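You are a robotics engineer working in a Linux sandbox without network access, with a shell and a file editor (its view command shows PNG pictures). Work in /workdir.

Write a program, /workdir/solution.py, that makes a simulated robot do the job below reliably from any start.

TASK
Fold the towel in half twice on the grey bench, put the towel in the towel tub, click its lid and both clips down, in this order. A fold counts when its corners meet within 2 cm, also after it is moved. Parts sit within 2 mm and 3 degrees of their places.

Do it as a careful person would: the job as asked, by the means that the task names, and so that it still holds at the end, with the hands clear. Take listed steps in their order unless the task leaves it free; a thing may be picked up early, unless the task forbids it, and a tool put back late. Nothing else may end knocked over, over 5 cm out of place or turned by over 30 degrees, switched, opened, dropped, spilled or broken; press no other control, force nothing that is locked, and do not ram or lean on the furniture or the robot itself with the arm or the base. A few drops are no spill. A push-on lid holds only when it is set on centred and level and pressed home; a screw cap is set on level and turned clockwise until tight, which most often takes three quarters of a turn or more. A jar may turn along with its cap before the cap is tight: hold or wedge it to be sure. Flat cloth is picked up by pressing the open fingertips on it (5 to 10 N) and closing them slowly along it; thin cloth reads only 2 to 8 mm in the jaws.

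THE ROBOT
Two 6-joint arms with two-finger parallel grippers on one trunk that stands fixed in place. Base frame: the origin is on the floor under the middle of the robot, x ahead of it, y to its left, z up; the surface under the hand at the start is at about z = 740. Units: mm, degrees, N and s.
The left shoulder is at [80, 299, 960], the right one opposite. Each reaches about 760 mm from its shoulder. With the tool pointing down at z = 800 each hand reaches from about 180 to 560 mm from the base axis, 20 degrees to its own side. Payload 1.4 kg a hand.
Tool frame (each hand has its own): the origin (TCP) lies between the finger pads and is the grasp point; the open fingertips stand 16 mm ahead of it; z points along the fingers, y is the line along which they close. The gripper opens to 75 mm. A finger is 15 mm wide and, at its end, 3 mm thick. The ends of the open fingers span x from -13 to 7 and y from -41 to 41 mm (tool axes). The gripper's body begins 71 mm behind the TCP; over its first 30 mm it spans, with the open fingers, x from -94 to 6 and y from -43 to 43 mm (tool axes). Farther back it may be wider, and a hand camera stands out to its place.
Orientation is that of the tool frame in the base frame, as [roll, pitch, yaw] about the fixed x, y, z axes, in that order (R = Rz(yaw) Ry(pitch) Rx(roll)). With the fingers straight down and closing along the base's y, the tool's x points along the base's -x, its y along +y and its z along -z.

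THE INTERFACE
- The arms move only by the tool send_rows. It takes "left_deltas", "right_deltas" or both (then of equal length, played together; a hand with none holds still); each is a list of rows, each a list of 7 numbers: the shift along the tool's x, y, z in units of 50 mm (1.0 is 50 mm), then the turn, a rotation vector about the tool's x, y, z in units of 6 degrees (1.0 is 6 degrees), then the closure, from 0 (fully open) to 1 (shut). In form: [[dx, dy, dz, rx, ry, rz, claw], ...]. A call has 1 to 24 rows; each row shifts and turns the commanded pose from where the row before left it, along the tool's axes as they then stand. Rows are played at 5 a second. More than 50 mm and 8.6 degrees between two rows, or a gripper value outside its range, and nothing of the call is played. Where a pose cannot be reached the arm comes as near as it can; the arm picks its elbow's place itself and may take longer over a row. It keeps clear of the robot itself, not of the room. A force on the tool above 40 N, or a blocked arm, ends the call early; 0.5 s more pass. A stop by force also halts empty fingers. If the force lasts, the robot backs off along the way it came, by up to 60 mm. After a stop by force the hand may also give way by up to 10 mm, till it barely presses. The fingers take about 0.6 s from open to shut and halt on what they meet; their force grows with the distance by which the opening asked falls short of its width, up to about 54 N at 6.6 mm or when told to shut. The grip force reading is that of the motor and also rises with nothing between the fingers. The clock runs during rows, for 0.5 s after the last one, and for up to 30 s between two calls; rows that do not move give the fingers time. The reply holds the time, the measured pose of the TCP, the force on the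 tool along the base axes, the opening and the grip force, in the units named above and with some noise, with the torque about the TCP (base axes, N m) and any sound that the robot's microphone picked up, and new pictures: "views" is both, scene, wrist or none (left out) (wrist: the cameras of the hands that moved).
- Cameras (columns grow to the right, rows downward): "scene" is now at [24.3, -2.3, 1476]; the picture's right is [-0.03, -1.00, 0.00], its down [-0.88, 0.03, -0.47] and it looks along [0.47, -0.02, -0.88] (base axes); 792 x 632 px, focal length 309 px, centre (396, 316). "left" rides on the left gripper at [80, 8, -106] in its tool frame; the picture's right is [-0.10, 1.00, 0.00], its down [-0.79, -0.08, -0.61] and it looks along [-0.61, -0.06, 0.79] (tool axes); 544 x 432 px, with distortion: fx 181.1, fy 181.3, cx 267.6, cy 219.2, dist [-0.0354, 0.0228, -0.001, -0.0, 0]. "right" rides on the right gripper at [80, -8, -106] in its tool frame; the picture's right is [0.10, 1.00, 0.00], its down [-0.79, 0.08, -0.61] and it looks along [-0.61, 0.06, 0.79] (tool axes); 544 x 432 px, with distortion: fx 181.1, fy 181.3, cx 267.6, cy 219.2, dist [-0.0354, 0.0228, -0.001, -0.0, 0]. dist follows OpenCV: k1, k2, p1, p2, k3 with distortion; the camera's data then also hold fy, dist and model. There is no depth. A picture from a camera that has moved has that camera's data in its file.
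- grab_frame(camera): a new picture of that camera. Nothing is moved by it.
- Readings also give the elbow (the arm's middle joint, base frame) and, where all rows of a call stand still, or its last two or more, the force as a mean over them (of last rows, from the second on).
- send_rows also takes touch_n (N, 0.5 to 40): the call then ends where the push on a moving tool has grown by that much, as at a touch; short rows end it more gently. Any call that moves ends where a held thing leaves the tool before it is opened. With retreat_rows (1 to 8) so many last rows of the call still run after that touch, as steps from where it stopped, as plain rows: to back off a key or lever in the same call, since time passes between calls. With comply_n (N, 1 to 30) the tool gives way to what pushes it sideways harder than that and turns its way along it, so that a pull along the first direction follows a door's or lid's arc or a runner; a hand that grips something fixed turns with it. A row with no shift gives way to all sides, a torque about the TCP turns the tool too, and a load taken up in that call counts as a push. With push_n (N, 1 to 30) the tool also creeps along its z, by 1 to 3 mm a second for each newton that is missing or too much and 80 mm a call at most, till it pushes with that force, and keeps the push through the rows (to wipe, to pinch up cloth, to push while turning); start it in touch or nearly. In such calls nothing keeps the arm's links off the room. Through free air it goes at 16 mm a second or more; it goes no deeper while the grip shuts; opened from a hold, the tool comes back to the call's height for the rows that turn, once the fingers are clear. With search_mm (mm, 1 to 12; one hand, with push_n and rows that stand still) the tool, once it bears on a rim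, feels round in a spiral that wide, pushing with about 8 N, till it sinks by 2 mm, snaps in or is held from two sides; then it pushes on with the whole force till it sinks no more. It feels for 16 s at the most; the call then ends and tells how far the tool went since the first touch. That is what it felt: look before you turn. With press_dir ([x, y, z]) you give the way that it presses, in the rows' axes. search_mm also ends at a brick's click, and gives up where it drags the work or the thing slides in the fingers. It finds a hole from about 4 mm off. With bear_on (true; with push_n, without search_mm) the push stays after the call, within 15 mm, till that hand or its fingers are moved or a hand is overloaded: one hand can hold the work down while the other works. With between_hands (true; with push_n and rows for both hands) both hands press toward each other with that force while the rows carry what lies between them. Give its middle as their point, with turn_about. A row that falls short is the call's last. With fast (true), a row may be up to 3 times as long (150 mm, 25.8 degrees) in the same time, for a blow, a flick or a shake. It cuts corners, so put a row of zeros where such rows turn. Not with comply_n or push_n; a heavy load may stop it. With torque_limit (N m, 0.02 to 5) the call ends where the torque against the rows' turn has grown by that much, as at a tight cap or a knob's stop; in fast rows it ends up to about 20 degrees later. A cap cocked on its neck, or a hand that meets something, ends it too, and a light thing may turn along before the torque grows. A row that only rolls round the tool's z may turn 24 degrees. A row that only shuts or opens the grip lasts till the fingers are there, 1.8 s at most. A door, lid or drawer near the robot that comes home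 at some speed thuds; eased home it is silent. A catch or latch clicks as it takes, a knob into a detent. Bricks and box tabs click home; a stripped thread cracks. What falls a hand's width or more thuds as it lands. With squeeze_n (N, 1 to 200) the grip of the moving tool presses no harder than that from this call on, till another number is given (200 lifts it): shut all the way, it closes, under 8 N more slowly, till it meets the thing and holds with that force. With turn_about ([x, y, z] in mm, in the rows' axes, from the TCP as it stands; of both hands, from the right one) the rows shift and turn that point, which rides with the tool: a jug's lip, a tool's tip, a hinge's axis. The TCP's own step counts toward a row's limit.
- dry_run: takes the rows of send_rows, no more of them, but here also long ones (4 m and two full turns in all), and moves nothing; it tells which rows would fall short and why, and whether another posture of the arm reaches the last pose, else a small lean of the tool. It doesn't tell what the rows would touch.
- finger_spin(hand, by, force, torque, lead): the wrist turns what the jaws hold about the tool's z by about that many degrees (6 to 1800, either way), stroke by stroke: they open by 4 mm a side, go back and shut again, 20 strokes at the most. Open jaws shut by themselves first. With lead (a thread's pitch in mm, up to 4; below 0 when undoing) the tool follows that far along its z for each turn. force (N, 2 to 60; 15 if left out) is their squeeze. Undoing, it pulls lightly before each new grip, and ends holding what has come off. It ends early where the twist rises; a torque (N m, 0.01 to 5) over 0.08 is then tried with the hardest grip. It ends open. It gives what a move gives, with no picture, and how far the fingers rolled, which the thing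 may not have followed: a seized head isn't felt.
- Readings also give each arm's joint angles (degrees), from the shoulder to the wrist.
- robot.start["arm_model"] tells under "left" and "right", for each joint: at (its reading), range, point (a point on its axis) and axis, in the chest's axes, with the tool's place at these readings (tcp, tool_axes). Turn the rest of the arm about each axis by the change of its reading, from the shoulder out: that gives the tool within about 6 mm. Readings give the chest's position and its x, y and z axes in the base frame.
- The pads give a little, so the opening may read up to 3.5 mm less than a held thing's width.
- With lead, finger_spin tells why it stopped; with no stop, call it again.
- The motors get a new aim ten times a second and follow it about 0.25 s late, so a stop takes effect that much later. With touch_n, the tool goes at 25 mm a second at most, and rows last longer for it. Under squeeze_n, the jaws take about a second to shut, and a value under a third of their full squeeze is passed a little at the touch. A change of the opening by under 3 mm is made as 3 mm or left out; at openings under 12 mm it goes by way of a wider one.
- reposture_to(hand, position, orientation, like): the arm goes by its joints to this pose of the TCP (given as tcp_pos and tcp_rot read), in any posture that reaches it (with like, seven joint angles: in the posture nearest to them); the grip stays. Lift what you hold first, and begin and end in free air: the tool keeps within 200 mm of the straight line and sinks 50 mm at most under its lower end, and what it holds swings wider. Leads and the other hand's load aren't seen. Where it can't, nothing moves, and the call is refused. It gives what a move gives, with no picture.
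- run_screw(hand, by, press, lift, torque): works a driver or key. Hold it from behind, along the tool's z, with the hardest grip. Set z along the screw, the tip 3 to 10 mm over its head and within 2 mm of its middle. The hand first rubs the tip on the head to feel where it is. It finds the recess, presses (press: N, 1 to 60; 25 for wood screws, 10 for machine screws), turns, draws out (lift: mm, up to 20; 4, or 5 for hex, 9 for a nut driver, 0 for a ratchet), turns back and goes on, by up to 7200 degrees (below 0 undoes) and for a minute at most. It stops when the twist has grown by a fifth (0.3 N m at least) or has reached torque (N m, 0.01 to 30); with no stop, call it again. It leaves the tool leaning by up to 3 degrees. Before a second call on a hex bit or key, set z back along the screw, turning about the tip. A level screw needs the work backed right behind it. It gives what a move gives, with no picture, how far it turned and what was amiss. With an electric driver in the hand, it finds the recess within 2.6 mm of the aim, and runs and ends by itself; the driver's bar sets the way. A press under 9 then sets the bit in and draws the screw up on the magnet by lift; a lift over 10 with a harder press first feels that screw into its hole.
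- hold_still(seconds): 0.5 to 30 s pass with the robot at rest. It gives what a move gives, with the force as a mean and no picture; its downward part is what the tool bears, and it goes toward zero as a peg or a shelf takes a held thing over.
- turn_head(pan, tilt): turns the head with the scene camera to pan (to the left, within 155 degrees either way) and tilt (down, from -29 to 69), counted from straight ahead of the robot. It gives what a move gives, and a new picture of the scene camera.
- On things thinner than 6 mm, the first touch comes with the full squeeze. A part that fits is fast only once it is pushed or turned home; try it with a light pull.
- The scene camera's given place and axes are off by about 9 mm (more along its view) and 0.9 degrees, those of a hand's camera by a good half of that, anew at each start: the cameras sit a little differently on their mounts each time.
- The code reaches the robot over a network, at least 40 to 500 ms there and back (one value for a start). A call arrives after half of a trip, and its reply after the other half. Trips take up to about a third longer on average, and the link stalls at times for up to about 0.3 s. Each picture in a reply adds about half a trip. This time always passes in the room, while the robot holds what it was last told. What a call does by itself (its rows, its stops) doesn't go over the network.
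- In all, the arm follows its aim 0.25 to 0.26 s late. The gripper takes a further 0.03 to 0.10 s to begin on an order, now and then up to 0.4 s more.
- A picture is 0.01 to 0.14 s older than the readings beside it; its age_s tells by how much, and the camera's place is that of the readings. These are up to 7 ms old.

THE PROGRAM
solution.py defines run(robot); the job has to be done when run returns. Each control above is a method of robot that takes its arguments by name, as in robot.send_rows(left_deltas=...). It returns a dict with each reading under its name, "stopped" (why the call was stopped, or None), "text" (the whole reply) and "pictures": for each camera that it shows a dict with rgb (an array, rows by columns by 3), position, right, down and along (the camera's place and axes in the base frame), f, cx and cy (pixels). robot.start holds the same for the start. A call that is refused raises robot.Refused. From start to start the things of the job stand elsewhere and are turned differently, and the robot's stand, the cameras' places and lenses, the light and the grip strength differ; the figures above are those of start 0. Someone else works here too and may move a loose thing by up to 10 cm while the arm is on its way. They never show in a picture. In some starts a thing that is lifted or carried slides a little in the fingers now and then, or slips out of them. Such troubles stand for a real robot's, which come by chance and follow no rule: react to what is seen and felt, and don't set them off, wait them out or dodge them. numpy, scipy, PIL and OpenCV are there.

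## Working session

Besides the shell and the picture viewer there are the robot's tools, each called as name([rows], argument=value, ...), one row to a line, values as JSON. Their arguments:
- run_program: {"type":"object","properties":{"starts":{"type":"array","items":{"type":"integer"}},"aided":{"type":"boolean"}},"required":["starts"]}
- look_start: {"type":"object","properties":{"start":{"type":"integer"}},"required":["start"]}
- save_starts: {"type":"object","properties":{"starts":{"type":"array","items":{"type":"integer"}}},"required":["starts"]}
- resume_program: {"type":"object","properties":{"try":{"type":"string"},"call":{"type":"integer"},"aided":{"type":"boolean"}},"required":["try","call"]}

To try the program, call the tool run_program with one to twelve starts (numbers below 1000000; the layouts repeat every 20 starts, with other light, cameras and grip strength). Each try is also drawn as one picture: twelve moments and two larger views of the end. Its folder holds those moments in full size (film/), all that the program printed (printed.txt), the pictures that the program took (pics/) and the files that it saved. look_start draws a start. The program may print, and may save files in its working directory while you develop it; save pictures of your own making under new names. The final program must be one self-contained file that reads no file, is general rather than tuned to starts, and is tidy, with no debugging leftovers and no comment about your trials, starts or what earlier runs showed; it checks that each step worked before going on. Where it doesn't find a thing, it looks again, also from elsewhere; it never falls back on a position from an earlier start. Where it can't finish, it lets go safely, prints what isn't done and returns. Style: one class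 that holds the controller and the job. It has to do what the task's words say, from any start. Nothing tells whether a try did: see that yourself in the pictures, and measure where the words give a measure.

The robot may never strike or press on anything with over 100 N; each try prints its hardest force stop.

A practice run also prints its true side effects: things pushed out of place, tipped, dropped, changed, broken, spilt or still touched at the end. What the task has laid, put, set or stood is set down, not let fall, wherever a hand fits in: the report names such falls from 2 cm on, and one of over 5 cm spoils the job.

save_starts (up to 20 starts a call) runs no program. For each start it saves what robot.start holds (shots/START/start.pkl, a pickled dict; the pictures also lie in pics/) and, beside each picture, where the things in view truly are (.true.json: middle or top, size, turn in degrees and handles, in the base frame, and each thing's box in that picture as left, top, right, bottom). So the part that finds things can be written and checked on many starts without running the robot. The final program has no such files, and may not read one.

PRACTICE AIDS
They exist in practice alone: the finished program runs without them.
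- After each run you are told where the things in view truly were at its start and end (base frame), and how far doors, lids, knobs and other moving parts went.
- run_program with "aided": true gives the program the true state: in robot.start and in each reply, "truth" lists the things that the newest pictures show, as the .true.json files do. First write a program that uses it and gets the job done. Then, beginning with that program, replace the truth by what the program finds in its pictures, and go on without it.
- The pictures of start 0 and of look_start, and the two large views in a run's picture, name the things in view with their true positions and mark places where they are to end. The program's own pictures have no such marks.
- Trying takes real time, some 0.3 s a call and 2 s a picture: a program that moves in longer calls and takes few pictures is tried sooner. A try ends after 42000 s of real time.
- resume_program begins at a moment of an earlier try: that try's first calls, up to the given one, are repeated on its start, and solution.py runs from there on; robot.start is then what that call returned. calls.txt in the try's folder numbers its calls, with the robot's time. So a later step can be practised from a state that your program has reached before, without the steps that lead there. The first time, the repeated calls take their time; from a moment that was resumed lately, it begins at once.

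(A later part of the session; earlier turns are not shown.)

```bash
cd /workdir/dev && cat core.py
```

```text
"""Fold the towel twice, put it in its tub, and close the tub's lid and both clips."""
import re

import cv2
import numpy as np
from scipy import ndimage
from scipy.linalg import block_diag
from scipy.spatial.transform import Rotation

HANDS = ("left", "right")
SIDE = {"left": 1, "right": -1}
X, Y, Z = np.eye(3)
DOWN = np.diag([-1.0, 1.0, -1.0])
NO_FORCE = np.zeros(3)

# The robot. Lengths are in mm, angles in degrees, forces in N.
JOINTS = [0, 1, 3, 4, 5, 6]
STIFFNESS = np.array([80, 80, 80, 10, 10, 10]) * 1000 * np.pi / 180
LEAST_BEND = (-180, -180, 22, -180, 10, -180)
TIP = 16.0
FULL_OPENING = 75.0
EMPTY = 0.8
NEAREST = 295.0
CAMERA_MOUNT = {"left": (79.53, 7.81, -105.61), "right": (79.56, -7.79, -106.62)}
# Edges of the left gripper that its camera sees: the jaw they ride on, and their ends (tool frame, open).
GRIPPER_EDGES = np.array([
    (-1, 6.4, -44.4, -10.8, 6.4, -62.2, -54.0), (-1, -8.0, -37.4, 12.0, -53.7, -39.9, -39.5),
    (-1, 6.2, -40.4, 12.9, 6.2, -43.7, -5.5), (-1, -1.9, -62.2, -62.0, -36.4, -62.4, -61.8),
    (1, 6.2, 43.0, -7.1, 6.0, 59.1, -45.8), (1, -4.9, 37.3, 15.6, -45.5, 39.3, -30.1),
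    (1, 6.1, 40.8, 11.7, 6.1, 44.4, -8.8), (1, 4.7, 61.7, -50.8, 4.2, 62.2, -64.6),
    (1, 6.9, 24.9, -64.0, 6.8, 6.5, -64.0), (0, -0.7, -17.9, -70.4, -0.9, 0.0, -70.4),
    (0, -22.7, -36.9, -85.7, -44.8, -36.9, -85.7), (0, -28.5, 36.8, -85.8, -70.0, 37.0, -85.6)])

# The things of the job.
BENCH = 740.0
BENCH_THICKNESS = 29.0
TOWEL = (295.0, 358.0)
LID_SIZE = (234.0, 218.0, 16.0)
LID_PROFILE = ((0, 2), (0, 10), (1, 12), (3, 13))
HANDLE_GRIP = 21.0
CLIP_PIVOT = (119.0, 10.0)
CLIP_END = (154.0, 35.0)
SEAT = 49.0
TUB_RIM = (223.0, 207.0, 11.5)
TUB_WALL = 3.0
TUB_HEIGHT = 58.0

# How the towel is handled.
TOWEL_REACH = 410.0
PINCH_INSET = 39.0
PINCH_OPENING = 40.0
PINCH_FORCE = 8.0
HEM_DEPTH = 42.0
BOTH_LAYERS = 3.0
FOLD_ROLL = 30.0
SLIDE_FORCE = 4.0
PACKET_LENGTH = 175.0
OVERHANG = 17.0
FOUR_LAYERS = 3.85
PACKET_GRIP = 60.0
PACKET_SQUEEZE = 8
LAY_ROLL = 20.0

# What is estimated from the pictures, with how far each figure may be off before any is seen.
ARM_DOUBT = (1.0, 1.5, 2.0, 2.0, 1.5, 2.5, 0.5, 0.5, 0.5, 0.5)
DOUBTS = {"scene": (10, 10, 14, 1, 1, 1), "left": ARM_DOUBT, "right": ARM_DOUBT,
          "lid": (40, 40, 0.1, 0.05, 0.05, 8), "tub": (40, 40, 8)}
JOINT_PLAY = 0.2


def unit(v):
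    v = np.asarray(v, float)
    return v / (np.linalg.norm(v, axis=-1, keepdims=True) + 1e-12)


def turned(vector):
    """The rotation matrix of a rotation vector in degrees."""
    return cv2.Rodrigues(np.radians(np.asarray(vector, float)))[0]


def turn_of(matrix):
    """The rotation vector, in degrees, of a rotation matrix."""
    return np.degrees(Rotation.from_matrix(matrix).as_rotvec())


def heading(v):
    return np.degrees(np.arctan2(v[1], v[0]))


def toward(angle):
    return np.array([np.cos(np.radians(angle)), np.sin(np.radians(angle)), 0.0])


def wrapped(angle, period):
    return (angle + period / 2) % period - period / 2


def facing(yaw=0.0, tilt=0.0, roll=0.0):
    """Fingers down, swung forward by tilt and to the left by roll, with the whole hand turned by yaw."""
    return turned(Z * yaw) @ turned(X * roll) @ turned(Y * -tilt) @ DOWN


def over(point, height):
    return np.array([point[0], point[1], BENCH + height])


def rounded_rectangle(length, width, radius, per_side=24):
    """Points round a rounded rectangle, and their outward normals."""
    points, normals = [], []
    for k in range(4):
        a, b = (length, width) if k % 2 == 0 else (width, length)
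        quarter = turned(Z * 90 * k)
        for t in np.linspace(-1, 1, per_side):
            points.append(quarter @ [a / 2, t * (b / 2 - radius), 0])
            normals.append(quarter @ X)
        for angle in (18, 36, 54, 72):
            points.append(quarter @ ([a / 2 - radius, b / 2 - radius, 0] + radius * toward(angle)))
            normals.append(quarter @ toward(angle))
    return np.array(points), np.array(normals)


def project(cam, points):
    local = (np.asarray(points, float) - cam["p"]) @ cam["R"]
    depth = np.maximum(local[..., 2], 1.0)
    x, y = local[..., 0] / depth, local[..., 1] / depth
    k1, k2, p1, p2, _ = cam["D"]
    r = x * x + y * y
    gain = 1 + k1 * r + k2 * r * r
    u = x * gain + 2 * p1 * x * y + p2 * (r + 2 * x * x)
    v = y * gain + p1 * (r + 2 * y * y) + 2 * p2 * x * y
    return np.stack([u, v], -1) * np.diag(cam["K"])[:2] + cam["K"][:2, 2]


def on_plane(cam, pixels, z):
    """Where the rays through these pixels meet the level plane at z."""
    flat = cv2.undistortPointsIter(np.asarray(pixels, float).reshape(-1, 1, 2), cam["K"], cam["D"],
                                   None, None, (3, 30, 1e-6)).reshape(-1, 2)
    rays = np.c_[flat, np.ones(len(flat))] @ cam["R"].T
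    return cam["p"] + rays * ((z - cam["p"][2]) / np.minimum(rays[:, 2], -0.01))[:, None]


def sample(image, pixels):
    if image.ndim == 3:
        return np.stack([sample(image[..., k], pixels) for k in range(3)], -1)
    return ndimage.map_coordinates(image, [pixels[..., 1], pixels[..., 0]], order=1, mode="nearest")


def in_picture(cam, pixels, margin=4):
    size = np.array(cam["image"].shape[1::-1])
    return ((pixels > margin) & (pixels < size - 1 - margin)).all(-1)


def white_balanced(rgb):
    """The picture with its grey parts made neutral and brought to a brightness of about 128."""
    image = rgb.astype(np.float32)
    some = image[::3, ::3].reshape(-1, 3)
    level = some.mean(1)
    grey = some[(level > 60) & (some.max(1) < 250) & (np.ptp(some, axis=1) < 0.25 * level)]
    if len(grey) < 100:
        return image
    cast = np.median(grey / grey.mean(1, keepdims=True), 0)
    return image / cast * np.float32(128 / np.median(grey))


def tint(colours, name):
    """How much of the named colour each pixel has; over 1 where it plainly has it."""
    r, g, b = np.moveaxis(colours + 4, -1, 0)
    if name == "green":
        return np.minimum((g / r - 1) / 0.2, (g / b - 1) / 0.1)
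    if name == "blue":
        return np.minimum(np.minimum((b / r - 1) / 0.4, (b / g - 1) / 0.2), (b - r) / 18)
    return np.minimum(np.minimum((g / b - 1) / 0.4, (g / r - 0.6) / 0.08), r / g)


def patches(view, colour):
    """The pixels round each sizeable patch of this colour, anticlockwise, the largest patch first."""
    mask = (tint(cv2.GaussianBlur(view["image"], (0, 0), 0.8), colour) > 1).astype(np.uint8)
    mask = cv2.morphologyEx(mask, cv2.MORPH_OPEN, np.ones((3, 3), np.uint8))
    found = sorted(cv2.findContours(mask, cv2.RETR_EXTERNAL, cv2.CHAIN_APPROX_NONE)[0], key=cv2.contourArea)[::-1]
    return [patch[:, 0] for patch in found if cv2.contourArea(patch) > max(150, cv2.contourArea(found[0]) / 12)]


def area(outline):
    return cv2.contourArea(np.float32(outline[:, :2]))


def extent(outline, origin, yaw, lane):
    """How far an outline reaches from the origin, backward and forward along yaw, within a lane this wide."""
    local = (outline - origin) @ turned(Z * yaw)
    inside = local[np.abs(local[:, 1]) < lane / 2, 0]
    return (inside.min(), inside.max()) if len(inside) else (np.nan, np.nan)


def corners_of(outline, yaw):
    """The near right, far right, far left and near left corner of an outline, looking along yaw."""
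    return outline[(outline @ np.transpose([toward(yaw + a) for a in (-135, -45, 45, 135)])).argmax(0)]


def peak(strength, offsets, border):
    """The offset of each row's highest value, between samples, and that value (0 where it is no peak)."""
    j = strength[:, border:-border].argmax(1) + border
    before, top, after = (strength[np.arange(len(j)), j + k] for k in (-1, 0, 1))
    shift = np.clip(0.5 * (before - after) / (before - 2 * top + after - 1e-9), -1, 1)
    return offsets[j] + shift * (offsets[1] - offsets[0]), top * (top >= np.maximum(before, after))


def across(cam, points, tangents):
    """The pixels of points on an outline that runs anticlockwise, and its outward normals in the picture."""
    pixels = project(cam, points)
    along = unit(project(cam, points + tangents) - pixels)
    return pixels, along[:, ::-1] * [-1, 1]


def colour_edges(cam, pixels, normals, reach, colour):
    """Where, along each normal, the colour gives way to the grey of bench, wall or tub."""
    offsets = np.arange(-reach - 3, reach + 3.1, 0.5)
    strips = sample(cam["image"], pixels[:, None] + normals[:, None] * offsets[:, None])
    chroma = strips @ {"blue": (-1, 0, 1), "green": (-0.6, 1, -0.4), "yellow": (0.5, 0.5, -1)}[colour]
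    offset, strength = peak(-ndimage.gaussian_filter1d(chroma, 1.6, axis=1, order=1), offsets, 6)
    found = pixels + normals * offset[:, None]
    inner, outer = sample(cam["image"], found - 3 * normals), sample(cam["image"], found + 3.5 * normals)
    grey = (np.ptp(outer, axis=1) < 0.2 * outer.mean(1)) & (outer.mean(1) > 60)
    return found, (strength > 0) & (tint(inner, colour) > 1) & grey & in_picture(cam, found)


def bright_lines(cam, pixels, normals, reach, widths):
    """Where, along each normal, a pale line of about this width in pixels stands out."""
    offsets = np.arange(-reach - 1, reach + 1.1, 0.5)
    grey = cv2.GaussianBlur(cam["image"].min(2), (0, 0), 0.6)
    side = (widths / 2 + 1.5)[:, None]
    before, middle, after = (sample(grey, pixels[:, None] + normals[:, None] * (offsets + k * side)[..., None])
                             for k in (-1, 0, 1))
    offset, strength = peak(ndimage.gaussian_filter1d(middle - np.maximum(before, after), 1, axis=1), offsets, 2)
    found = pixels + normals * offset[:, None]
    return found, (strength > 4) & (sample(grey, found) > 90) & in_picture(cam, found)


def robust_step(misses, x, active, prior, information, tolerance):
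    """One linearised, outlier-proof least-squares step; gives the new x, its information, and the misses."""
    r = misses(x)
    slopes = np.zeros((len(r), len(x)))
    for k in active:
        slopes[:, k] = (misses(x + 1e-3 * (np.arange(len(x)) == k)) - r) / 1e-3
    step = np.zeros(len(x))
    for width in tolerance * np.array([8, 4, 2, 1.5, 1, 1, 1]):
        weighted = slopes.T / (1 + ((r + slopes @ step) / width) ** 2) ** 2
        total = weighted @ slopes + information
        step = -np.linalg.solve(total, weighted @ r + information @ (x - prior))
    return x + step, total, r + slopes @ step


class TowelPacker:
    """The controller and the job. Poses are those of the fingertips, where they truly are."""

    def __init__(self, robot):
        self.robot = robot
        self.reply = robot.start
        chest = np.array(robot.start["chest position"], float)
        self.arms = {}
        for hand in HANDS:
            model = robot.start["arm_model"][hand]
            axes = turned(turn_of(np.array(model["tool_axes"]).T))
            self.arms[hand] = dict(
                at=np.array(model["at"])[JOINTS], range=np.array(model["range"])[JOINTS],
                points=np.array(model["point"])[JOINTS] + chest, axes=unit(model["axis"])[JOINTS],
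                tip=model["tcp"] + chest + TIP * axes[:, 2], R=axes)
        ends = np.cumsum([len(d) for d in DOUBTS.values()])
        self.slots = {name: np.arange(end - len(DOUBTS[name]), end) for name, end in zip(DOUBTS, ends)}
        self.state = np.zeros(ends[-1])
        self.covariance = np.diag(np.concatenate(list(DOUBTS.values())) ** 2.0)
        self.mounts, self.sent, self.aim = {}, {}, {}
        self.heard = ""
        self.tracing = self.bench = self.homes = self.grip = self.held = None
        self.sides, self.strip = {}, {}
        self.packet = self.drape = self.drape_tilt = None
        for hand in HANDS:
            self.take_over(hand, robot.start[hand + "_opening"])

    # ---- Kinematics ----

    def forward(self, hand, q):
        """The fingertips' pose at these joint angles, with each joint's point and axis."""
        arm = self.arms[hand]
        R, shift, points, axes = np.eye(3), np.zeros(3), [], []
        for point, axis, angle in zip(arm["points"], arm["axes"], q - arm["at"]):
            points.append(R @ point + shift)
            axes.append(R @ axis)
            R = R @ turned(axis * angle)
            shift = points[-1] - R @ point
        return R @ arm["tip"] + shift, R @ arm["R"], np.array(points), np.array(axes)

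    def inverse(self, hand, p, R, q):
        """The joint angles near q that give this pose, and by how much they miss it; the hand's lean gives way first."""
        low, high = np.maximum(self.arms[hand]["range"][:, 0] + 3, LEAST_BEND), self.arms[hand]["range"][:, 1] - 3
        for _ in range(40):
            now, axes_now, points, axes = self.forward(hand, q)
            miss = np.r_[p - now, 70 * np.radians(turn_of(R @ axes_now.T))]
            slopes = np.vstack([np.cross(axes, now - points).T, 70 * axes.T])
            for _ in range(2):
                step = np.degrees(np.linalg.solve(slopes.T @ slopes + 9 * np.eye(6), slopes.T @ miss))
                slopes[:, ((q <= low) & (step < 0)) | ((q >= high) & (step > 0))] = 0
            if np.abs(step).max() < 0.005:
                break
            q = np.clip(q + step * min(1, 20 / np.abs(step).max()), low, high)
        return q, np.linalg.norm(miss)

    def read_pose(self, hand):
        R = Rotation.from_euler("xyz", self.reply[hand + "_tcp_rot"], degrees=True).as_matrix()
        return self.reply[hand + "_tcp_pos"] + TIP * R[:, 2], R

    def joints(self, hand):
        return self.inverse(hand, *self.read_pose(hand), np.array(self.reply[hand + "_joint angles"])[JOINTS])[0]

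    def joint_errors(self, hand, q, state):
        """True joint angles less the read ones: an offset each, and a sag under the arm's weight."""
        tip, R, points, axes = self.forward(hand, q)
        levers = -np.cross(axes, tip - R @ [40, 0, 120] - points)[1:5, 2] / [300, 300, 100, 100]
        figures = state[self.slots[hand]]
        return figures[:6] + np.r_[0, figures[6:] * levers, 0]

    def pose(self, hand):
        q = self.joints(hand)
        return self.forward(hand, q + self.joint_errors(hand, q, self.state))[:2]

    # ---- Motion ----

    def take_over(self, hand, opening):
        """Go on from where the hand is, as the robot does at the start and after a stop."""
        self.sent[hand] = self.read_pose(hand)
        p, R = self.pose(hand)
        self.aim[hand] = dict(p=p, R=R, opening=opening, force=NO_FORCE)

    def order(self, hand, aim, q):
        """The pose to ask for so that the soft arm stands at the aim and pushes with the aim's force."""
        q, _ = self.inverse(hand, aim["p"], aim["R"], q)
        tip, _, points, axes = self.forward(hand, q)
        wound = np.cross(axes, tip - points) @ aim["force"] / STIFFNESS
        return self.forward(hand, q - self.joint_errors(hand, q, self.state) + wound)[:2], q

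    def move(self, step=30.0, turn=7.0, hold=0, squeeze=None, **paths):
        """Lead the named hands through their waypoints; what a waypoint leaves out stays.

        Gives False where a hand loses what it holds on the way."""
        paths = {hand: path if isinstance(path, list) else [path] for hand, path in paths.items()}
        aims = [{hand: self.aim[hand] for hand in paths}]
        for k in range(max(map(len, paths.values()))):
            old = aims[-1]
            new = {hand: {**old[hand], **path[min(k, len(path) - 1)]} for hand, path in paths.items()}
            turns = {hand: turn_of(new[hand]["R"] @ old[hand]["R"].T) for hand in paths}
            count = int(np.ceil(max(max(np.linalg.norm(new[h]["p"] - old[h]["p"]) / step,
                                        np.linalg.norm(new[h]["force"] - old[h]["force"]) / 2.0,
                                        np.linalg.norm(turns[h]) / turn, 1) for h in paths) - 1e-6))
            for t in np.arange(1, count + 1) / count:
                aims.append({h: {key: turned(turns[h] * t) @ value if key == "R" else value + (new[h][key] - value) * t
                                 for key, value in old[h].items()} for h in paths})
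        aims = aims[1:] + aims[-1:] * hold
        while aims:
            played = self.play(aims[:24], dict(squeeze_n=squeeze) if squeeze else {})
            if self.reply["stopped"]:
                if "left the tool" not in self.reply["text"]:
                    raise RuntimeError(f"the arm was stopped: {self.reply['stopped']}")
                if min(map(self.opening, paths)) < EMPTY:
                    return False
            aims = aims[played:] or aims[-1:] * bool(self.reply["stopped"])
        return True

    def play(self, aims, options):
        """Send one call's worth of aims. Gives how many of them were played."""
        rows = {}
        for hand in aims[0]:
            q, rows[hand + "_deltas"] = self.joints(hand), []
            p, R = self.sent[hand]
            for aim in aims:
                (to_p, to_R), q = self.order(hand, aim[hand], q)
                shift, turn = R.T @ (to_p - TIP * to_R[:, 2] - p) + TIP * Z, turn_of(R.T @ to_R)
                part = 1 / max(1, np.linalg.norm(shift) / 49.5, np.linalg.norm(turn) / 8.5)
                claw = np.clip(1 - aim[hand]["opening"] / FULL_OPENING, 0, 1)
                rows[hand + "_deltas"].append(np.r_[shift * part / 50, turn * part / 6, claw].tolist())
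                tcp, R = p + R @ (shift * part - TIP * Z), R @ turned(turn * part)
                p = tcp + TIP * R[:, 2]
            self.sent[hand], self.aim[hand] = (p, R), aims[-1][hand]
        self.reply = self.robot.send_rows(**rows, **options)
        self.heard += " ".join(re.findall(r"heard.*", self.reply["text"]))
        cut = re.search(r"(?:stopped in|out of reach.*?) row (\d+)", self.reply["text"])
        if cut or self.reply["stopped"]:
            for hand in aims[0]:
                self.take_over(hand, self.aim[hand]["opening"])
        return max(1, int(cut[1])) if cut else len(aims)

    def opening(self, hand):
        return self.reply[hand + "_opening"]

    def reaches(self, hand, p, R):
        q, miss = self.inverse(hand, p, R, np.array([0, 30, 80, 60, 90, 0.0]))
        return miss < 0.5 and q[2] > 34 and abs(q[3]) < 78 and 15 < q[4] < 165 and abs(q[5]) < 110

    def attitude(self, hand, points, yaw, tilt=0, roll=0):
        """The hand's axes, tilted as little more than asked as it takes to reach all these points."""
        for more in range(0, 60, 3):
            R = facing(yaw, tilt + more, roll)
            if all(self.reaches(hand, p, R) for p in points):
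                return R
        raise RuntimeError(f"the {hand} hand cannot reach {np.round(points[0])}")

    def waypoint(self, hand, p, yaw, tilt=0, roll=0):
        return dict(p=p, R=self.attitude(hand, [p], yaw, tilt, roll), force=NO_FORCE)

    def travel(self, **goals):
        """Go to these waypoints over everything that stands on the bench, and come to rest."""
        paths = {}
        for hand, goal in goals.items():
            start = self.aim[hand]["p"]
            level = max(start[2], goal["p"][2], BENCH + min(130, np.linalg.norm(goal["p"] - start)))
            paths[hand] = [dict(p=np.r_[start[:2], min(level, BENCH + 130)] if start[2] < BENCH + 130 else start),
                           {**goal, "p": np.r_[goal["p"][:2], min(level, goal["p"][2] + 70)]}, goal]
        self.move(45, 8, hold=2, **paths)

    def park(self, *hands):
        self.travel(**{hand: dict(p=np.array([260, 560 * SIDE[hand], 980.0]), R=facing(50 * SIDE[hand])) for hand in hands})

    def release(self, *hands, opening=FULL_OPENING, lift=80):
        """Stop pressing, open the jaws, and rise."""
        self.move(25, hold=1, **{hand: [dict(force=NO_FORCE), dict(opening=opening), {}, dict(p=self.aim[hand]["p"] + Z * lift)]
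                                 for hand in hands})

    # ---- Cameras ----

    def view(self, name, picture=None):
        """A picture of the named camera, a new one unless it is given, with what is needed to place it."""
        picture = picture or self.robot.grab_frame(camera=name)["pictures"][name]
        K = np.array([[picture["f"], 0, picture["cx"]], [0, picture.get("fy", picture["f"]), picture["cy"]], [0, 0, 1]])
        R = turned(turn_of(np.array([picture["right"], picture["down"], picture["along"]]).T))
        view = dict(name=name, K=K, D=np.array(picture.get("dist", [0] * 5), float), R=R,
                    p=np.array(picture["position"], float), image=white_balanced(picture["rgb"]))
        if name in HANDS:
            view.update(q=self.joints(name), play=np.zeros(6))
            if name not in self.mounts:
                self.find_mount(view)
        return view

    def camera(self, view, state=None):
        """The view, placed where its camera truly was."""
        state = np.r_[self.state, view.get("play", np.zeros(6))] if state is None else state
        name = view["name"]
        if name == "scene":
            error = state[self.slots[name]]
            return {**view, "p": view["p"] + view["R"] @ error[:3], "R": view["R"] @ turned(error[3:])}
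        p, R = self.forward(name, view["q"] + self.joint_errors(name, view["q"], state) + state[-6:])[:2]
        return {**view, "p": p + R @ self.mounts[name][0], "R": R @ self.mounts[name][1]}

    def find_mount(self, view):
        """Find how a hand's camera sits on it from the edges of the gripper in its picture."""
        hand = view["name"]
        R, p = self.read_pose(hand)[1].T @ view["R"], np.array(CAMERA_MOUNT[hand])
        jaws = GRIPPER_EDGES[:, :1] * Y * (self.reply[hand + "_opening"] - FULL_OPENING) / 2
        mirror = (1, 1, 1) if hand == "left" else (1, -1, 1)
        first, last = (GRIPPER_EDGES[:, 1:4] + jaws) * mirror, (GRIPPER_EDGES[:, 4:] + jaws) * mirror
        points, tangents = np.linspace(first, last, 7).reshape(-1, 3), np.tile(unit(last - first), (7, 1))
        image = np.sqrt(view["image"] * 255)

        def placed(x):
            return {**view, "p": p + x[:3], "R": turned(x[3:]) @ R}

        normals = across(placed(np.zeros(6)), points, tangents)[1]
        down, right = np.gradient(cv2.GaussianBlur(image, (0, 0), 1.5), axis=(0, 1))
        shifts = np.stack(np.meshgrid(*[np.arange(-14.4, 14.5, 1.2)] * 3), -1).reshape(-1, 3)
        pixels = np.rint(project(placed(np.zeros(6)), points - shifts[:, None])).astype(int)
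        u, v = np.moveaxis(np.clip(pixels, 0, np.array(image.shape[1::-1]) - 1), -1, 0)
        contrast = np.linalg.norm(right[v, u] * normals[:, :1] + down[v, u] * normals[:, 1:], axis=-1)
        x = np.r_[shifts[np.minimum(contrast, 15).sum(1).argmax()], 0, 0, 0]
        for reach in (4, 3, 2, 1.5):
            pixels, normals = across(placed(x), points, tangents)
            offsets = np.arange(-reach - 2, reach + 2.1, 0.5)
            strips = sample(image, pixels[:, None] + normals[:, None] * offsets[:, None])
            slope = np.linalg.norm(ndimage.gaussian_filter1d(strips, 1.6, axis=1, order=1), axis=-1)
            offset, strength = peak(slope, offsets, 4)
            x = robust_step(lambda x: (((project(placed(x), points) - pixels) * normals).sum(1) - offset)[strength > 3] * 2,
                            x, range(6), 0, np.diag(np.array([4, 4, 4, 0.35, 0.35, 0.35]) ** -2.0), reach)[0]
        self.mounts[hand] = (placed(x)["p"] - TIP * Z, placed(x)["R"])

    def outlines(self, view, colour, height):
        """The outlines of the patches of this colour, laid on the plane so high over the bench."""
        return [on_plane(self.camera(view), patch, BENCH + height) for patch in patches(view, colour)]

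    # ---- The estimate of cameras, arms and things ----

    def suppose(self, name, value, doubt=None):
        """Forget what was known of a thing, and start again from a rough place."""
        slot = self.slots[name]
        self.state[slot] = value
        self.covariance[slot, :] = self.covariance[:, slot] = 0
        self.covariance[slot, slot] = np.square(doubt or DOUBTS[name])

    def lid_pose(self, state=None):
        """The middle of the lid's underside, and its axes, of which x runs from clip to clip."""
        x, y, height, roll, pitch, yaw = (self.state if state is None else state)[self.slots["lid"]]
        return over((x, y), height), turned((roll, pitch, 0)) @ turned(Z * yaw)

    def lid_edges(self, cam, state, reach):
        ring, outward = rounded_rectangle(*LID_SIZE)
        rings = np.array([ring - outward * inset + Z * height for inset, height in LID_PROFILE])
        p, R = self.lid_pose(state)
        normals = across(cam, rings[0] @ R.T + p, np.cross(Z, outward) @ R.T)[1]
        outermost = (project(cam, rings @ R.T + p) * normals).sum(2).argmax(0)
        local = rings[outermost, np.arange(len(ring))]

        def model(state):
            p, R = self.lid_pose(state)
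            return local @ R.T + p

        return model, normals, *colour_edges(cam, project(cam, model(state)), normals, reach, "blue"), 1.0

    def tub_pose(self, state=None):
        """The middle of the tub's rim, and its axes, of which x runs from catch to catch."""
        x, y, yaw = (self.state if state is None else state)[self.slots["tub"]]
        return over((x, y), TUB_HEIGHT), turned(Z * yaw)

    def tub_edges(self, cam, state, reach):
        ring, outward = rounded_rectangle(*TUB_RIM)

        def model(state, local=ring):
            p, R = self.tub_pose(state)
            return local @ R.T + p

        pixels, normals = across(cam, model(state), np.cross(Z, outward) @ self.tub_pose(state)[1].T)
        widths = np.abs(((project(cam, model(state, ring + TUB_WALL * outward)) - pixels) * normals).sum(1))
        return model, normals, *bright_lines(cam, pixels, normals, reach, widths), 1.0

    def towel_edges(self, cam, state, reach):
        view, traced, normals = self.tracing

        def model(state, pixels=traced):
            return on_plane(self.camera(view, state), pixels, BENCH + 1.5)

        pixels, normals = across(cam, model(state), model(state, traced + normals[:, ::-1] * [1, -1]) - model(state))
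        return model, normals, *colour_edges(cam, pixels, normals, reach, "green"), 3.0

    def refine(self, view, things, reaches, enough=0.2):
        """Fit the things' outlines to a picture. Where enough of one fits, learn from it and give that share, else 0."""
        prior = np.r_[self.state, np.zeros(6)]
        information = block_diag(np.linalg.inv(self.covariance), np.eye(6) / JOINT_PLAY ** 2)
        active = np.concatenate([slot for name, slot in self.slots.items() if name in ("scene", view["name"], *things)]
                                + [len(self.state) + np.arange(6)])
        state = prior
        for reach in reaches:
            cam, parts = self.camera(view, state), []
            for name in things:
                model, normals, found, good, roughness = getattr(self, name + "_edges")(cam, state, reach)
                points = model(state)
                per_mm = np.linalg.norm([((project(cam, points + axis) - project(cam, points)) * normals).sum(1)
                                         for axis in (X, Y, Z)], axis=0)
                parts.append((model, good, found[good], (normals / np.hypot(1.0, roughness * per_mm)[:, None])[good]))

            def misses(state):
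                cam = self.camera(view, state)
                return np.concatenate([((project(cam, model(state)[good]) - found) * scaled).sum(1)
                                       for model, good, found, scaled in parts])

            state, total, rest = robust_step(misses, state, active, prior, information, max(reach / 4, 0.8))
        rests = np.split(rest, np.cumsum([part[1].sum() for part in parts]))
        share = max((np.abs(r) < 0.7).sum() / len(part[1]) for r, part in zip(rests, parts))
        if share < enough:
            return 0
        self.state, view["play"] = state[:-6], state[-6:]
        self.covariance = np.linalg.inv(total)[:-6, :-6]
        return share
```

```bash
cd /workdir/dev && sed -n 1,340p job.py
```

```text
    # ---- Finding things ----

    def find_lid(self, view, height=0.0):
        outlines = self.outlines(view, "blue", height + 10)
        if not outlines or not 0.6 < area(outlines[0]) / (LID_SIZE[0] * LID_SIZE[1]) < 1.4:
            return False
        centre, _, yaw = cv2.minAreaRect(np.float32(outlines[0][:, :2]))
        cam, yellow = self.camera(view), tint(view["image"], "yellow").clip(0, 1)
        clips = np.array([(side * x, y, 0) for side in (-1, 1) for x in range(110, 155, 4) for y in (-20, 0, 20)])
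        yaw = max((yaw, yaw + 90), key=lambda a: sample(
            yellow, project(cam, clips @ turned(Z * a).T + over(centre, height + 12))).sum())
        self.suppose("lid", (*centre, height, 0, 0, yaw))
        return self.refine(view, ("lid",), (4, 2, 2))

    def find_closed_lid(self, view):
        return self.find_lid(view, SEAT)

    def find_tub(self, view):
        """Find the clear tub by its thin pale rim."""
        cell, half = 2.5, 64
        grey = cv2.GaussianBlur(view["image"].min(2), (0, 0), 0.6)
        palest = np.clip((grey / cv2.dilate(grey + 1, np.ones((11, 11))) - 0.8) / 0.12, 0, 1) * (grey > 90)
        thin = np.clip(grey - cv2.GaussianBlur(grey, (0, 0), 1.6), 0, 8) * palest
        grid = np.stack(np.broadcast_arrays(*np.ogrid[150:1000:cell, -450:750:cell], BENCH + TUB_HEIGHT), -1)
        plan = sample(thin, project(self.camera(view), grid)).astype(np.float32)
        best, place = 1.2, None
        for yaw in np.arange(-45, 135, 2.0):
            ring = (rounded_rectangle(*TUB_RIM)[0] @ turned(Z * yaw).T)[:, 1::-1] / cell + half
            shape = cv2.polylines(np.zeros((2 * half + 1,) * 2, np.uint8), [np.int32(ring * 16)], True, 255, 1, cv2.LINE_AA, 4)
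            shape = shape.astype(np.float32) / float(shape.sum())
            _, score, _, (j, i) = cv2.minMaxLoc(cv2.filter2D(plan, -1, shape - cv2.GaussianBlur(shape, (0, 0), 3)))
            if score > best:
                best, place = score, np.r_[grid[i, j, :2], yaw]
        if place is None:
            return False
        self.suppose("tub", place)
        return self.refine(view, ("tub",), (3, 2, 1.5), 0.25)

    def find_towel(self, view):
        """Keep the towel's outline in this picture, also as a landmark for the hands' cameras."""
        found = patches(view, "green")
        if not found:
            return False
        outline = ndimage.gaussian_filter1d(found[0].astype(float), 3, axis=0, mode="wrap")
        chosen = np.linspace(1, len(outline) - 2, 90).astype(int)
        normals = unit(outline[chosen + 1] - outline[chosen - 1])[:, ::-1] * [-1, 1]
        pixels, good = colour_edges(view, outline[chosen], normals, 2, "green")
        self.tracing = view, pixels[good], normals[good]
        return good.sum() > 10

    def look_for(self, *things):
        """Find these things with the head's camera, turning the head where one is not seen."""
        ahead = np.array(self.robot.start["head pan, tilt"], float)
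        for k, turn in enumerate(((0, 0), (20, -8), (-20, -8), (0, 6), (0, -16))):
            if k:
                pan, tilt = np.clip(ahead + turn, (-150, 0), (150, 68)).tolist()
                self.reply = self.robot.turn_head(pan=pan, tilt=tilt)
            view = self.view("scene")
            things = [name for name in things if not getattr(self, "find_" + name)(view)]
            if not things:
                return
        raise RuntimeError("cannot find the " + " or the ".join(things))

    def find_bench_end(self, view, near):
        """Find the bench's right end, to the right of a point on its top, as the line where the picture turns dark."""
        cam, offsets = self.camera(view), np.arange(-10, 180.0)
        shade = np.log(cv2.GaussianBlur(view["image"].min(2), (0, 0), 0.7) + 10)
        best, bench = 0.05, None
        for yaw in np.arange(-10, 10.1, 0.25):
            grid = near + np.linspace(-140, 140, 29)[:, None, None] * toward(yaw) + offsets[:, None] * toward(yaw - 90)
            drop = -ndimage.gaussian_filter1d(sample(shade, project(cam, grid)), 1.2, axis=1, order=1)
            (offset,), (strength,) = peak(np.sort(drop, 0)[:20].mean(0, keepdims=True), offsets, 3)
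            if strength > best:
                beyond = max(0, (cam["p"] - near) @ toward(yaw - 90) - offset)
                side_face = beyond * BENCH_THICKNESS / (cam["p"][2] - BENCH)
                best, bench = strength, (near + toward(yaw - 90) * (offset - side_face), yaw)
        self.bench = bench or self.bench
        return self.bench is not None

    def spot(self, x, inset, height=0.0):
        """The point so far ahead of the robot and so far in from the bench's right end."""
        end, yaw = self.bench
        return over(end + toward(yaw) * (x - end[0]) + toward(yaw + 90) * inset, height)

    def place_of(self, points):
        """The reverse of spot."""
        end, yaw = self.bench
        return (points - end) @ turned(Z * yaw) + X * end[0]

    def near_limit(self):
        """How near to the robot the fingertips may work; the bench reaches at least as near as the lid does."""
        return max(NEAREST, self.homes["lid"][0][0] - LID_SIZE[1] / 2)

    def lid_outline(self):
        """The places on the bench of the corners of the lid and of its open clips."""
        lid, R = self.lid_pose()
        corners = [(a * x, b * y, 0) for a in (-1, 1) for b in (-1, 1) for x, y in (CLIP_END, np.array(LID_SIZE[:2]) / 2)]
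        return self.place_of(corners @ R.T + lid)

    def tub_lie(self):
        """The heading of the tub's length; and 1 where that runs across, or -1 where it runs away from the robot."""
        lengthwise = wrapped(heading(self.tub_pose()[1][:, 0]) - 45, 180) + 45
        return lengthwise, 1 if lengthwise > 45 else -1

    def see_towel(self, view, height=2.0):
        """All of the towel's outline that a picture shows; the fingertips' place where it shows none."""
        return np.concatenate(self.outlines(view, "green", height) or [[over(view["p"], height)]])

    def see_side(self, view, height=2.0):
        """The two corners of the towel on the camera's side of a hand, first the one toward the hand's y."""
        return corners_of(self.see_towel(view, height), heading(self.pose(view["name"])[1][:, 0]))[1:3]

    def towel_end(self, view, near, outward):
        """The middle of the once folded towel's end that faces the heading `outward`; it must be straight and half as wide."""
        outline = self.see_towel(view)
        end = near + toward(outward) * extent(outline, near, outward, 100)[1]
        low, high = extent(outline, end - toward(outward) * 45, outward + 90, 40)
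        end = over(end + toward(outward + 90) * (low + high) / 2, 1)
        ragged = np.ptp([extent(outline, end + toward(outward + 90) * k, outward, 10)[1] for k in range(-50, 51, 10)])
        if not (abs(high - low - TOWEL[0] / 2) < 25 and ragged < 18):
            raise RuntimeError("the halves of the towel do not lie on each other")
        return end

    def survey(self):
        """Find everything, and learn how the cameras and the arms are off from seeing it three ways."""
        first_views = [self.view(hand, self.robot.start["pictures"][hand]) for hand in HANDS]
        self.park(*HANDS)
        self.look_for("lid", "tub", "towel")
        for view in first_views:
            self.refine(view, ("lid", "towel"), (40, 25, 15, 8, 4, 2), 0.1)
        self.homes = dict(lid=self.lid_pose(), tub=self.tub_pose())

    # ---- The towel ----

    def press(self, **points):
        """Press the open fingertips on the cloth at these points."""
        self.move(15, **{hand: [dict(force=NO_FORCE), dict(p=over(self.aim[hand]["p"], 13)), dict(p=p + Z * 12),
                                dict(p=p + Z * 5), dict(p=p), dict(force=-Z * PINCH_FORCE)] for hand, p in points.items()})

    def pinch(self, *hands):
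        """Close the pressing fingertips in small steps, and from rest at the last, so that the cloth is not jerked."""
        widest = self.aim[hands[0]]["opening"]
        steps = np.linspace(widest, 0, int(widest / 3.3), endpoint=False)[1:]
        self.move(**{hand: [dict(p=self.aim[hand]["p"] + Z * 0.6 * (1 - k % 2), opening=opening)
                            for k, opening in enumerate([*steps, steps[-1], steps[-1], 0])] for hand in hands})

    def pinch_place(self, hand):
        """Where on the towel's midline this hand pinches, and the midline's heading from there."""
        middle = self.sides[hand].mean(0)
        inward = heading(np.mean(list(self.sides.values()), (0, 1)) - middle)
        return over(middle + toward(inward) * PINCH_INSET, 1), inward

    def hover(self, **rolls):
        """Bring these hands over their sides of the towel, so rolled. Gives their views."""
        goals = {}
        for hand, roll in rolls.items():
            p, inward = self.pinch_place(hand)
            goals[hand] = dict(self.waypoint(hand, p + Z * 50, inward, 0, roll), opening=PINCH_OPENING)
        self.travel(**goals)
        return {hand: self.view(hand) for hand in rolls}

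    def see_sides(self, **rolls):
        self.sides.update({hand: self.see_side(view) for hand, view in self.hover(**rolls).items()})

    def approach_towel(self):
        """Bring the hands over the open towel, set their cameras by its outline, and find the bench's end."""
        for _ in range(3):
            corners = corners_of(self.see_towel(self.tracing[0]), 0)
            self.sides = {"right": corners[:2], "left": corners[2:]}
            if area(corners) > 0.75 * TOWEL[0] * TOWEL[1]:
                views = self.hover(left=0, right=0)
                if all(self.refine(view, ("towel",), (25, 15, 8, 4, 2), 0.15) for view in views.values()):
                    self.sides = {hand: self.see_side(view) for hand, view in views.items()}
                    if self.find_bench_end(views["right"], over(self.sides["right"].mean(0), 0)):
                        return
            self.park(*HANDS)
            self.look_for("towel")
        raise RuntimeError("the towel does not lie open near the bench's end")

    def slack(self, hand):
        """How much of the towel's side lies in wrinkles."""
        return TOWEL[0] - np.linalg.norm(np.subtract(*self.sides[hand]))

    def drag_towel(self, hand, p, shift):
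        """Drag the open towel under the fingertips from p by this shift; the other hand makes room if it is free."""
        place, inward = self.pinch_place(hand)
        above = place + Z * 70
        R = self.attitude(hand, [above, p + Z * 70, p + shift + Z * 30], inward + 90 * SIDE[hand])
        paths = {other: dict(p=self.aim[other]["p"] + (-30, 90 * SIDE[other], 60)) for other in HANDS if self.aim[other]["opening"]}
        paths[hand] = [dict(p=above, R=R, opening=FULL_OPENING), dict(p=p + Z * 70)]
        self.move(40, 8, hold=1, **paths)
        self.move(12, **{hand: [dict(p=p + Z * 10), dict(p=p), dict(force=-Z * 3), dict(force=unit(shift) * 2.5 - Z * 3),
                                dict(p=p + shift), dict(force=NO_FORCE), dict(p=p + shift + Z * 30)]})
        self.move(40, **{hand: dict(p=above)})

    def draw_near(self):
        """Drag the towel by its near hem where it lies too far off."""
        near, far = np.mean([self.sides["right"], self.sides["left"][::-1]], 0)
        p = over(near + unit(far - near) * 25, 1)
        stroke = min((near[0] + far[0]) / 2 - TOWEL_REACH, p[0] - self.near_limit())
        if stroke > 30:
            self.drag_towel("right", p - Y * 20, -X * stroke)
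            self.sides = {hand: side - X * (stroke - 12) for hand, side in self.sides.items()}
            self.see_sides(left=0, right=0)

    def can_drag(self, hand, p):
        """Whether the hand reaches this point on the bench, with the arm clear of the robot's trunk."""
        swing = heading(p - self.arms[hand]["points"][0])
        return p[0] > NEAREST - 5 and abs(swing) < 58 and self.reaches(hand, p + Z * 70, facing(0, 40))

    def smooth(self, side):
        """Draw the wrinkles out of one side of the towel by dragging its far or its near hem outward.

        Gives the hand that did it, which is that side's own where it can."""
        (middle, inward), slack = self.pinch_place(side), self.slack(side)
        ahead, middle = toward(inward + 90 * SIDE[side]), middle + toward(inward) * 70
        for hand in sorted(HANDS, key=lambda hand: hand != side):
            for outward in (ahead, -ahead) if middle[0] < TOWEL_REACH + 20 else (-ahead, ahead):
                p, shift = middle + outward * ((TOWEL[0] - slack) / 2 - 25), outward * min(slack + 18, 50)
                if self.can_drag(hand, p + shift):
                    if not self.aim[hand]["opening"]:
                        self.release(hand, opening=55, lift=50)
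                    self.drag_towel(hand, p, shift)
                    self.sides[side] += outward * 20
                    return hand
        raise RuntimeError(f"cannot reach the hems to smooth the towel's {side} side")

    def see_pinch(self, hand):
        """How far the towel's side reaches from the pressing fingertips, along and against the hand's y;
        and how deep a notch it has there."""
        (tip, R), view = self.pose(hand), self.view(hand)
        height = tip[2] - BENCH - 1
        corners = self.sides[hand] = self.see_side(view, height)
        along, outward, outline = unit(corners[0] - corners[1]), heading(R[:, 0]), self.see_towel(view, height)
        margin = np.fmin.reduce([extent(outline, tip + along * k, outward, 4)[1] for k in range(-20, 21, 2)])
        return *np.abs((corners - tip) @ along), (corners.mean(0) - tip) @ toward(outward) - margin

    def press_midline(self, *hands):
        """Press the fingertips on the towel's midline, and set them down anew where they are seen to be off it."""
        points = {hand: self.pinch_place(hand)[0] for hand in hands}
        for _ in range(3):
            if points:
                self.press(**points)
                seen = {hand: self.see_pinch(hand) for hand in points}
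                points = {hand: over(points[hand] + self.aim[hand]["R"][:, 1] * np.clip((a - b) / 2, -20, 20), 1)
                          for hand, (a, b, _) in seen.items() if abs(a - b) > 5 and abs(a + b - TOWEL[0]) < 35}

    def pinch_midline(self):
        """Pinch up the towel half way along its left and its right side, in pleats that run straight to the hem.

        A hand that leaves one half short has dragged it with the lower fingertip: it tries again, rolled the other way."""
        rolls = dict.fromkeys(HANDS, 0.0)
        for _ in range(8):
            for _ in range(3):
                side = max(rolls, key=self.slack)
                if self.slack(side) > 9:
                    rolls.setdefault(self.smooth(side), 0.0)
                    self.see_sides(**rolls)
            self.press_midline(*rolls)
            self.pinch(*rolls)
            for hand in list(rolls):
                a, b, notch = self.see_pinch(hand)
                roll = rolls.pop(hand)
                if self.opening(hand) < EMPTY or min(a, b) < (TOWEL[0] - PINCH_OPENING) / 2 - 6 or notch > 19:
                    rolls[hand] = roll / 2 - 1.5 * np.sign(a - b)
            if not rolls:
                return
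            self.release(*rolls, opening=55, lift=50)
            self.see_sides(**rolls)
        raise RuntimeError("cannot pinch up the middle of the towel")

    def first_fold(self):
        """Lift the towel by its midline, so that its halves hang together, and lay it down as a strip."""
        self.approach_towel()
        self.draw_near()
        self.pinch_midline()
        tips = {hand: self.place_of(self.pose(hand)[0]) for hand in HANDS}
        insets = {"right": PINCH_INSET + np.clip(self.lid_outline()[:, 1].min() - TOWEL[1] - 7, -15, 3)}
        insets["left"] = insets["right"] + np.linalg.norm(tips["left"] - tips["right"])
        start = self.near_limit()

        def at(hand, x, height, inset=None):
            p = self.spot(x, insets[hand] if inset is None else inset, height)
            return self.waypoint(hand, p, self.bench[1] - 90 * SIDE[hand])

        self.move(20, hold=1, **{hand: [dict(force=NO_FORCE), at(hand, x, 90, inset), at(hand, x - 25, 150, inset),
                                        at(hand, start, 155)] for hand, (x, inset, _) in tips.items()})
        self.move(14, **{hand: [at(hand, start + x, height) for x, height in ((15, 133), (65, 108), (163, 10), (173, 8))]
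                         for hand in HANDS})
        self.move(15, hold=1, **{hand: [dict(opening=30), {}, at(hand, start + 203, 14), at(hand, start + 203, 60)]
                                 for hand in HANDS})
        for hand in HANDS:
            near = self.spot(start + 110, insets[hand])
            self.strip[hand] = self.towel_end(self.view(hand), near, self.bench[1] + 90 * SIDE[hand])

    def pinch_hem(self, yaw, depth):
        """Pinch the strip so far in from its left end. Gives where, and how far that end stands out from there."""
        ahead, left, opening = toward(yaw), toward(yaw + 90), depth + 9
        p = self.strip["left"] - left * (depth - opening / 2)
        self.travel(right=dict(self.waypoint("right", p + Z * 50, yaw), opening=opening))
        outline = self.see_towel(self.view("right"))
        p = p + left * (extent(outline, p, yaw + 90, 60)[1] - depth + opening / 2)
        p = p + ahead * (extent(outline, p - left * 10, yaw, 30)[0] + TOWEL[0] / 4)
        if np.isnan(p).any():
            raise RuntimeError("cannot see the left end of the folded towel")
        self.press(right=p)
        self.pinch("right")
        p = over(self.pose("right")[0], 0)
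        return p, np.clip((corners_of(self.see_towel(self.view("right")), yaw)[3] - p) @ left, 26, depth)

    def second_fold(self):
        """Take both layers at the strip's left end, lay them on its right end, and brush their hem flat."""
        yaw = heading(self.strip["left"] - self.strip["right"]) - 90
        ahead, left = toward(yaw), toward(yaw + 90)

        def arc(start, end, *angles):
            height = 0.4 * np.linalg.norm(end - start)
            return [self.waypoint("right", (start + end + (start - end) * toward(angle)[0]) / 2
                                  + Z * (11 + height * toward(angle)[1]), yaw, 0, FOLD_ROLL * angle / 180) for angle in angles]

        self.travel(left=dict(p=np.array([300, 330, 920.0]), R=facing(0, 15), opening=FULL_OPENING))
        for deeper in (0, 3, -3, 6, 0):
            p, flap = self.pinch_hem(yaw, HEM_DEPTH + deeper)
            goal = p - left * (TOWEL[1] - 2 * flap - 20)
            if self.opening("right") > BOTH_LAYERS + 0.5:
                self.move(18, hold=1, right=[dict(force=NO_FORCE), *arc(p, goal, 15, 40, 65, 90, 115)])
                if self.opening("right") > BOTH_LAYERS:
                    break
                self.move(18, right=arc(p, goal, 90, 65, 40, 15, 0))
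            self.move(12, right=[dict(force=NO_FORCE), dict(p=p + Z * 10, opening=36), {}, dict(p=p + left * 20 + Z * 25)])
        else:
            raise RuntimeError("cannot take up both layers of the towel")
        corner = corners_of(self.see_towel(self.view("right"), 0), yaw)[0]
        goal = over(corner + ahead * (TOWEL[0] / 4 - 6) + left * (flap + 16), 0)
        past = goal - left * (flap + 28)
        self.move(12, right=arc(p, goal, 140, 160, 180))
        self.move(12, right=[dict(opening=36), {}, {}, dict(p=past + Z * 16), dict(p=past + Z * 70)])
        self.packet = self.place_of(goal + left * (TOWEL[1] / 4 - flap))[:2, None] + np.outer(TOWEL, (-0.25, 0.25))
        self.see_packet()
```

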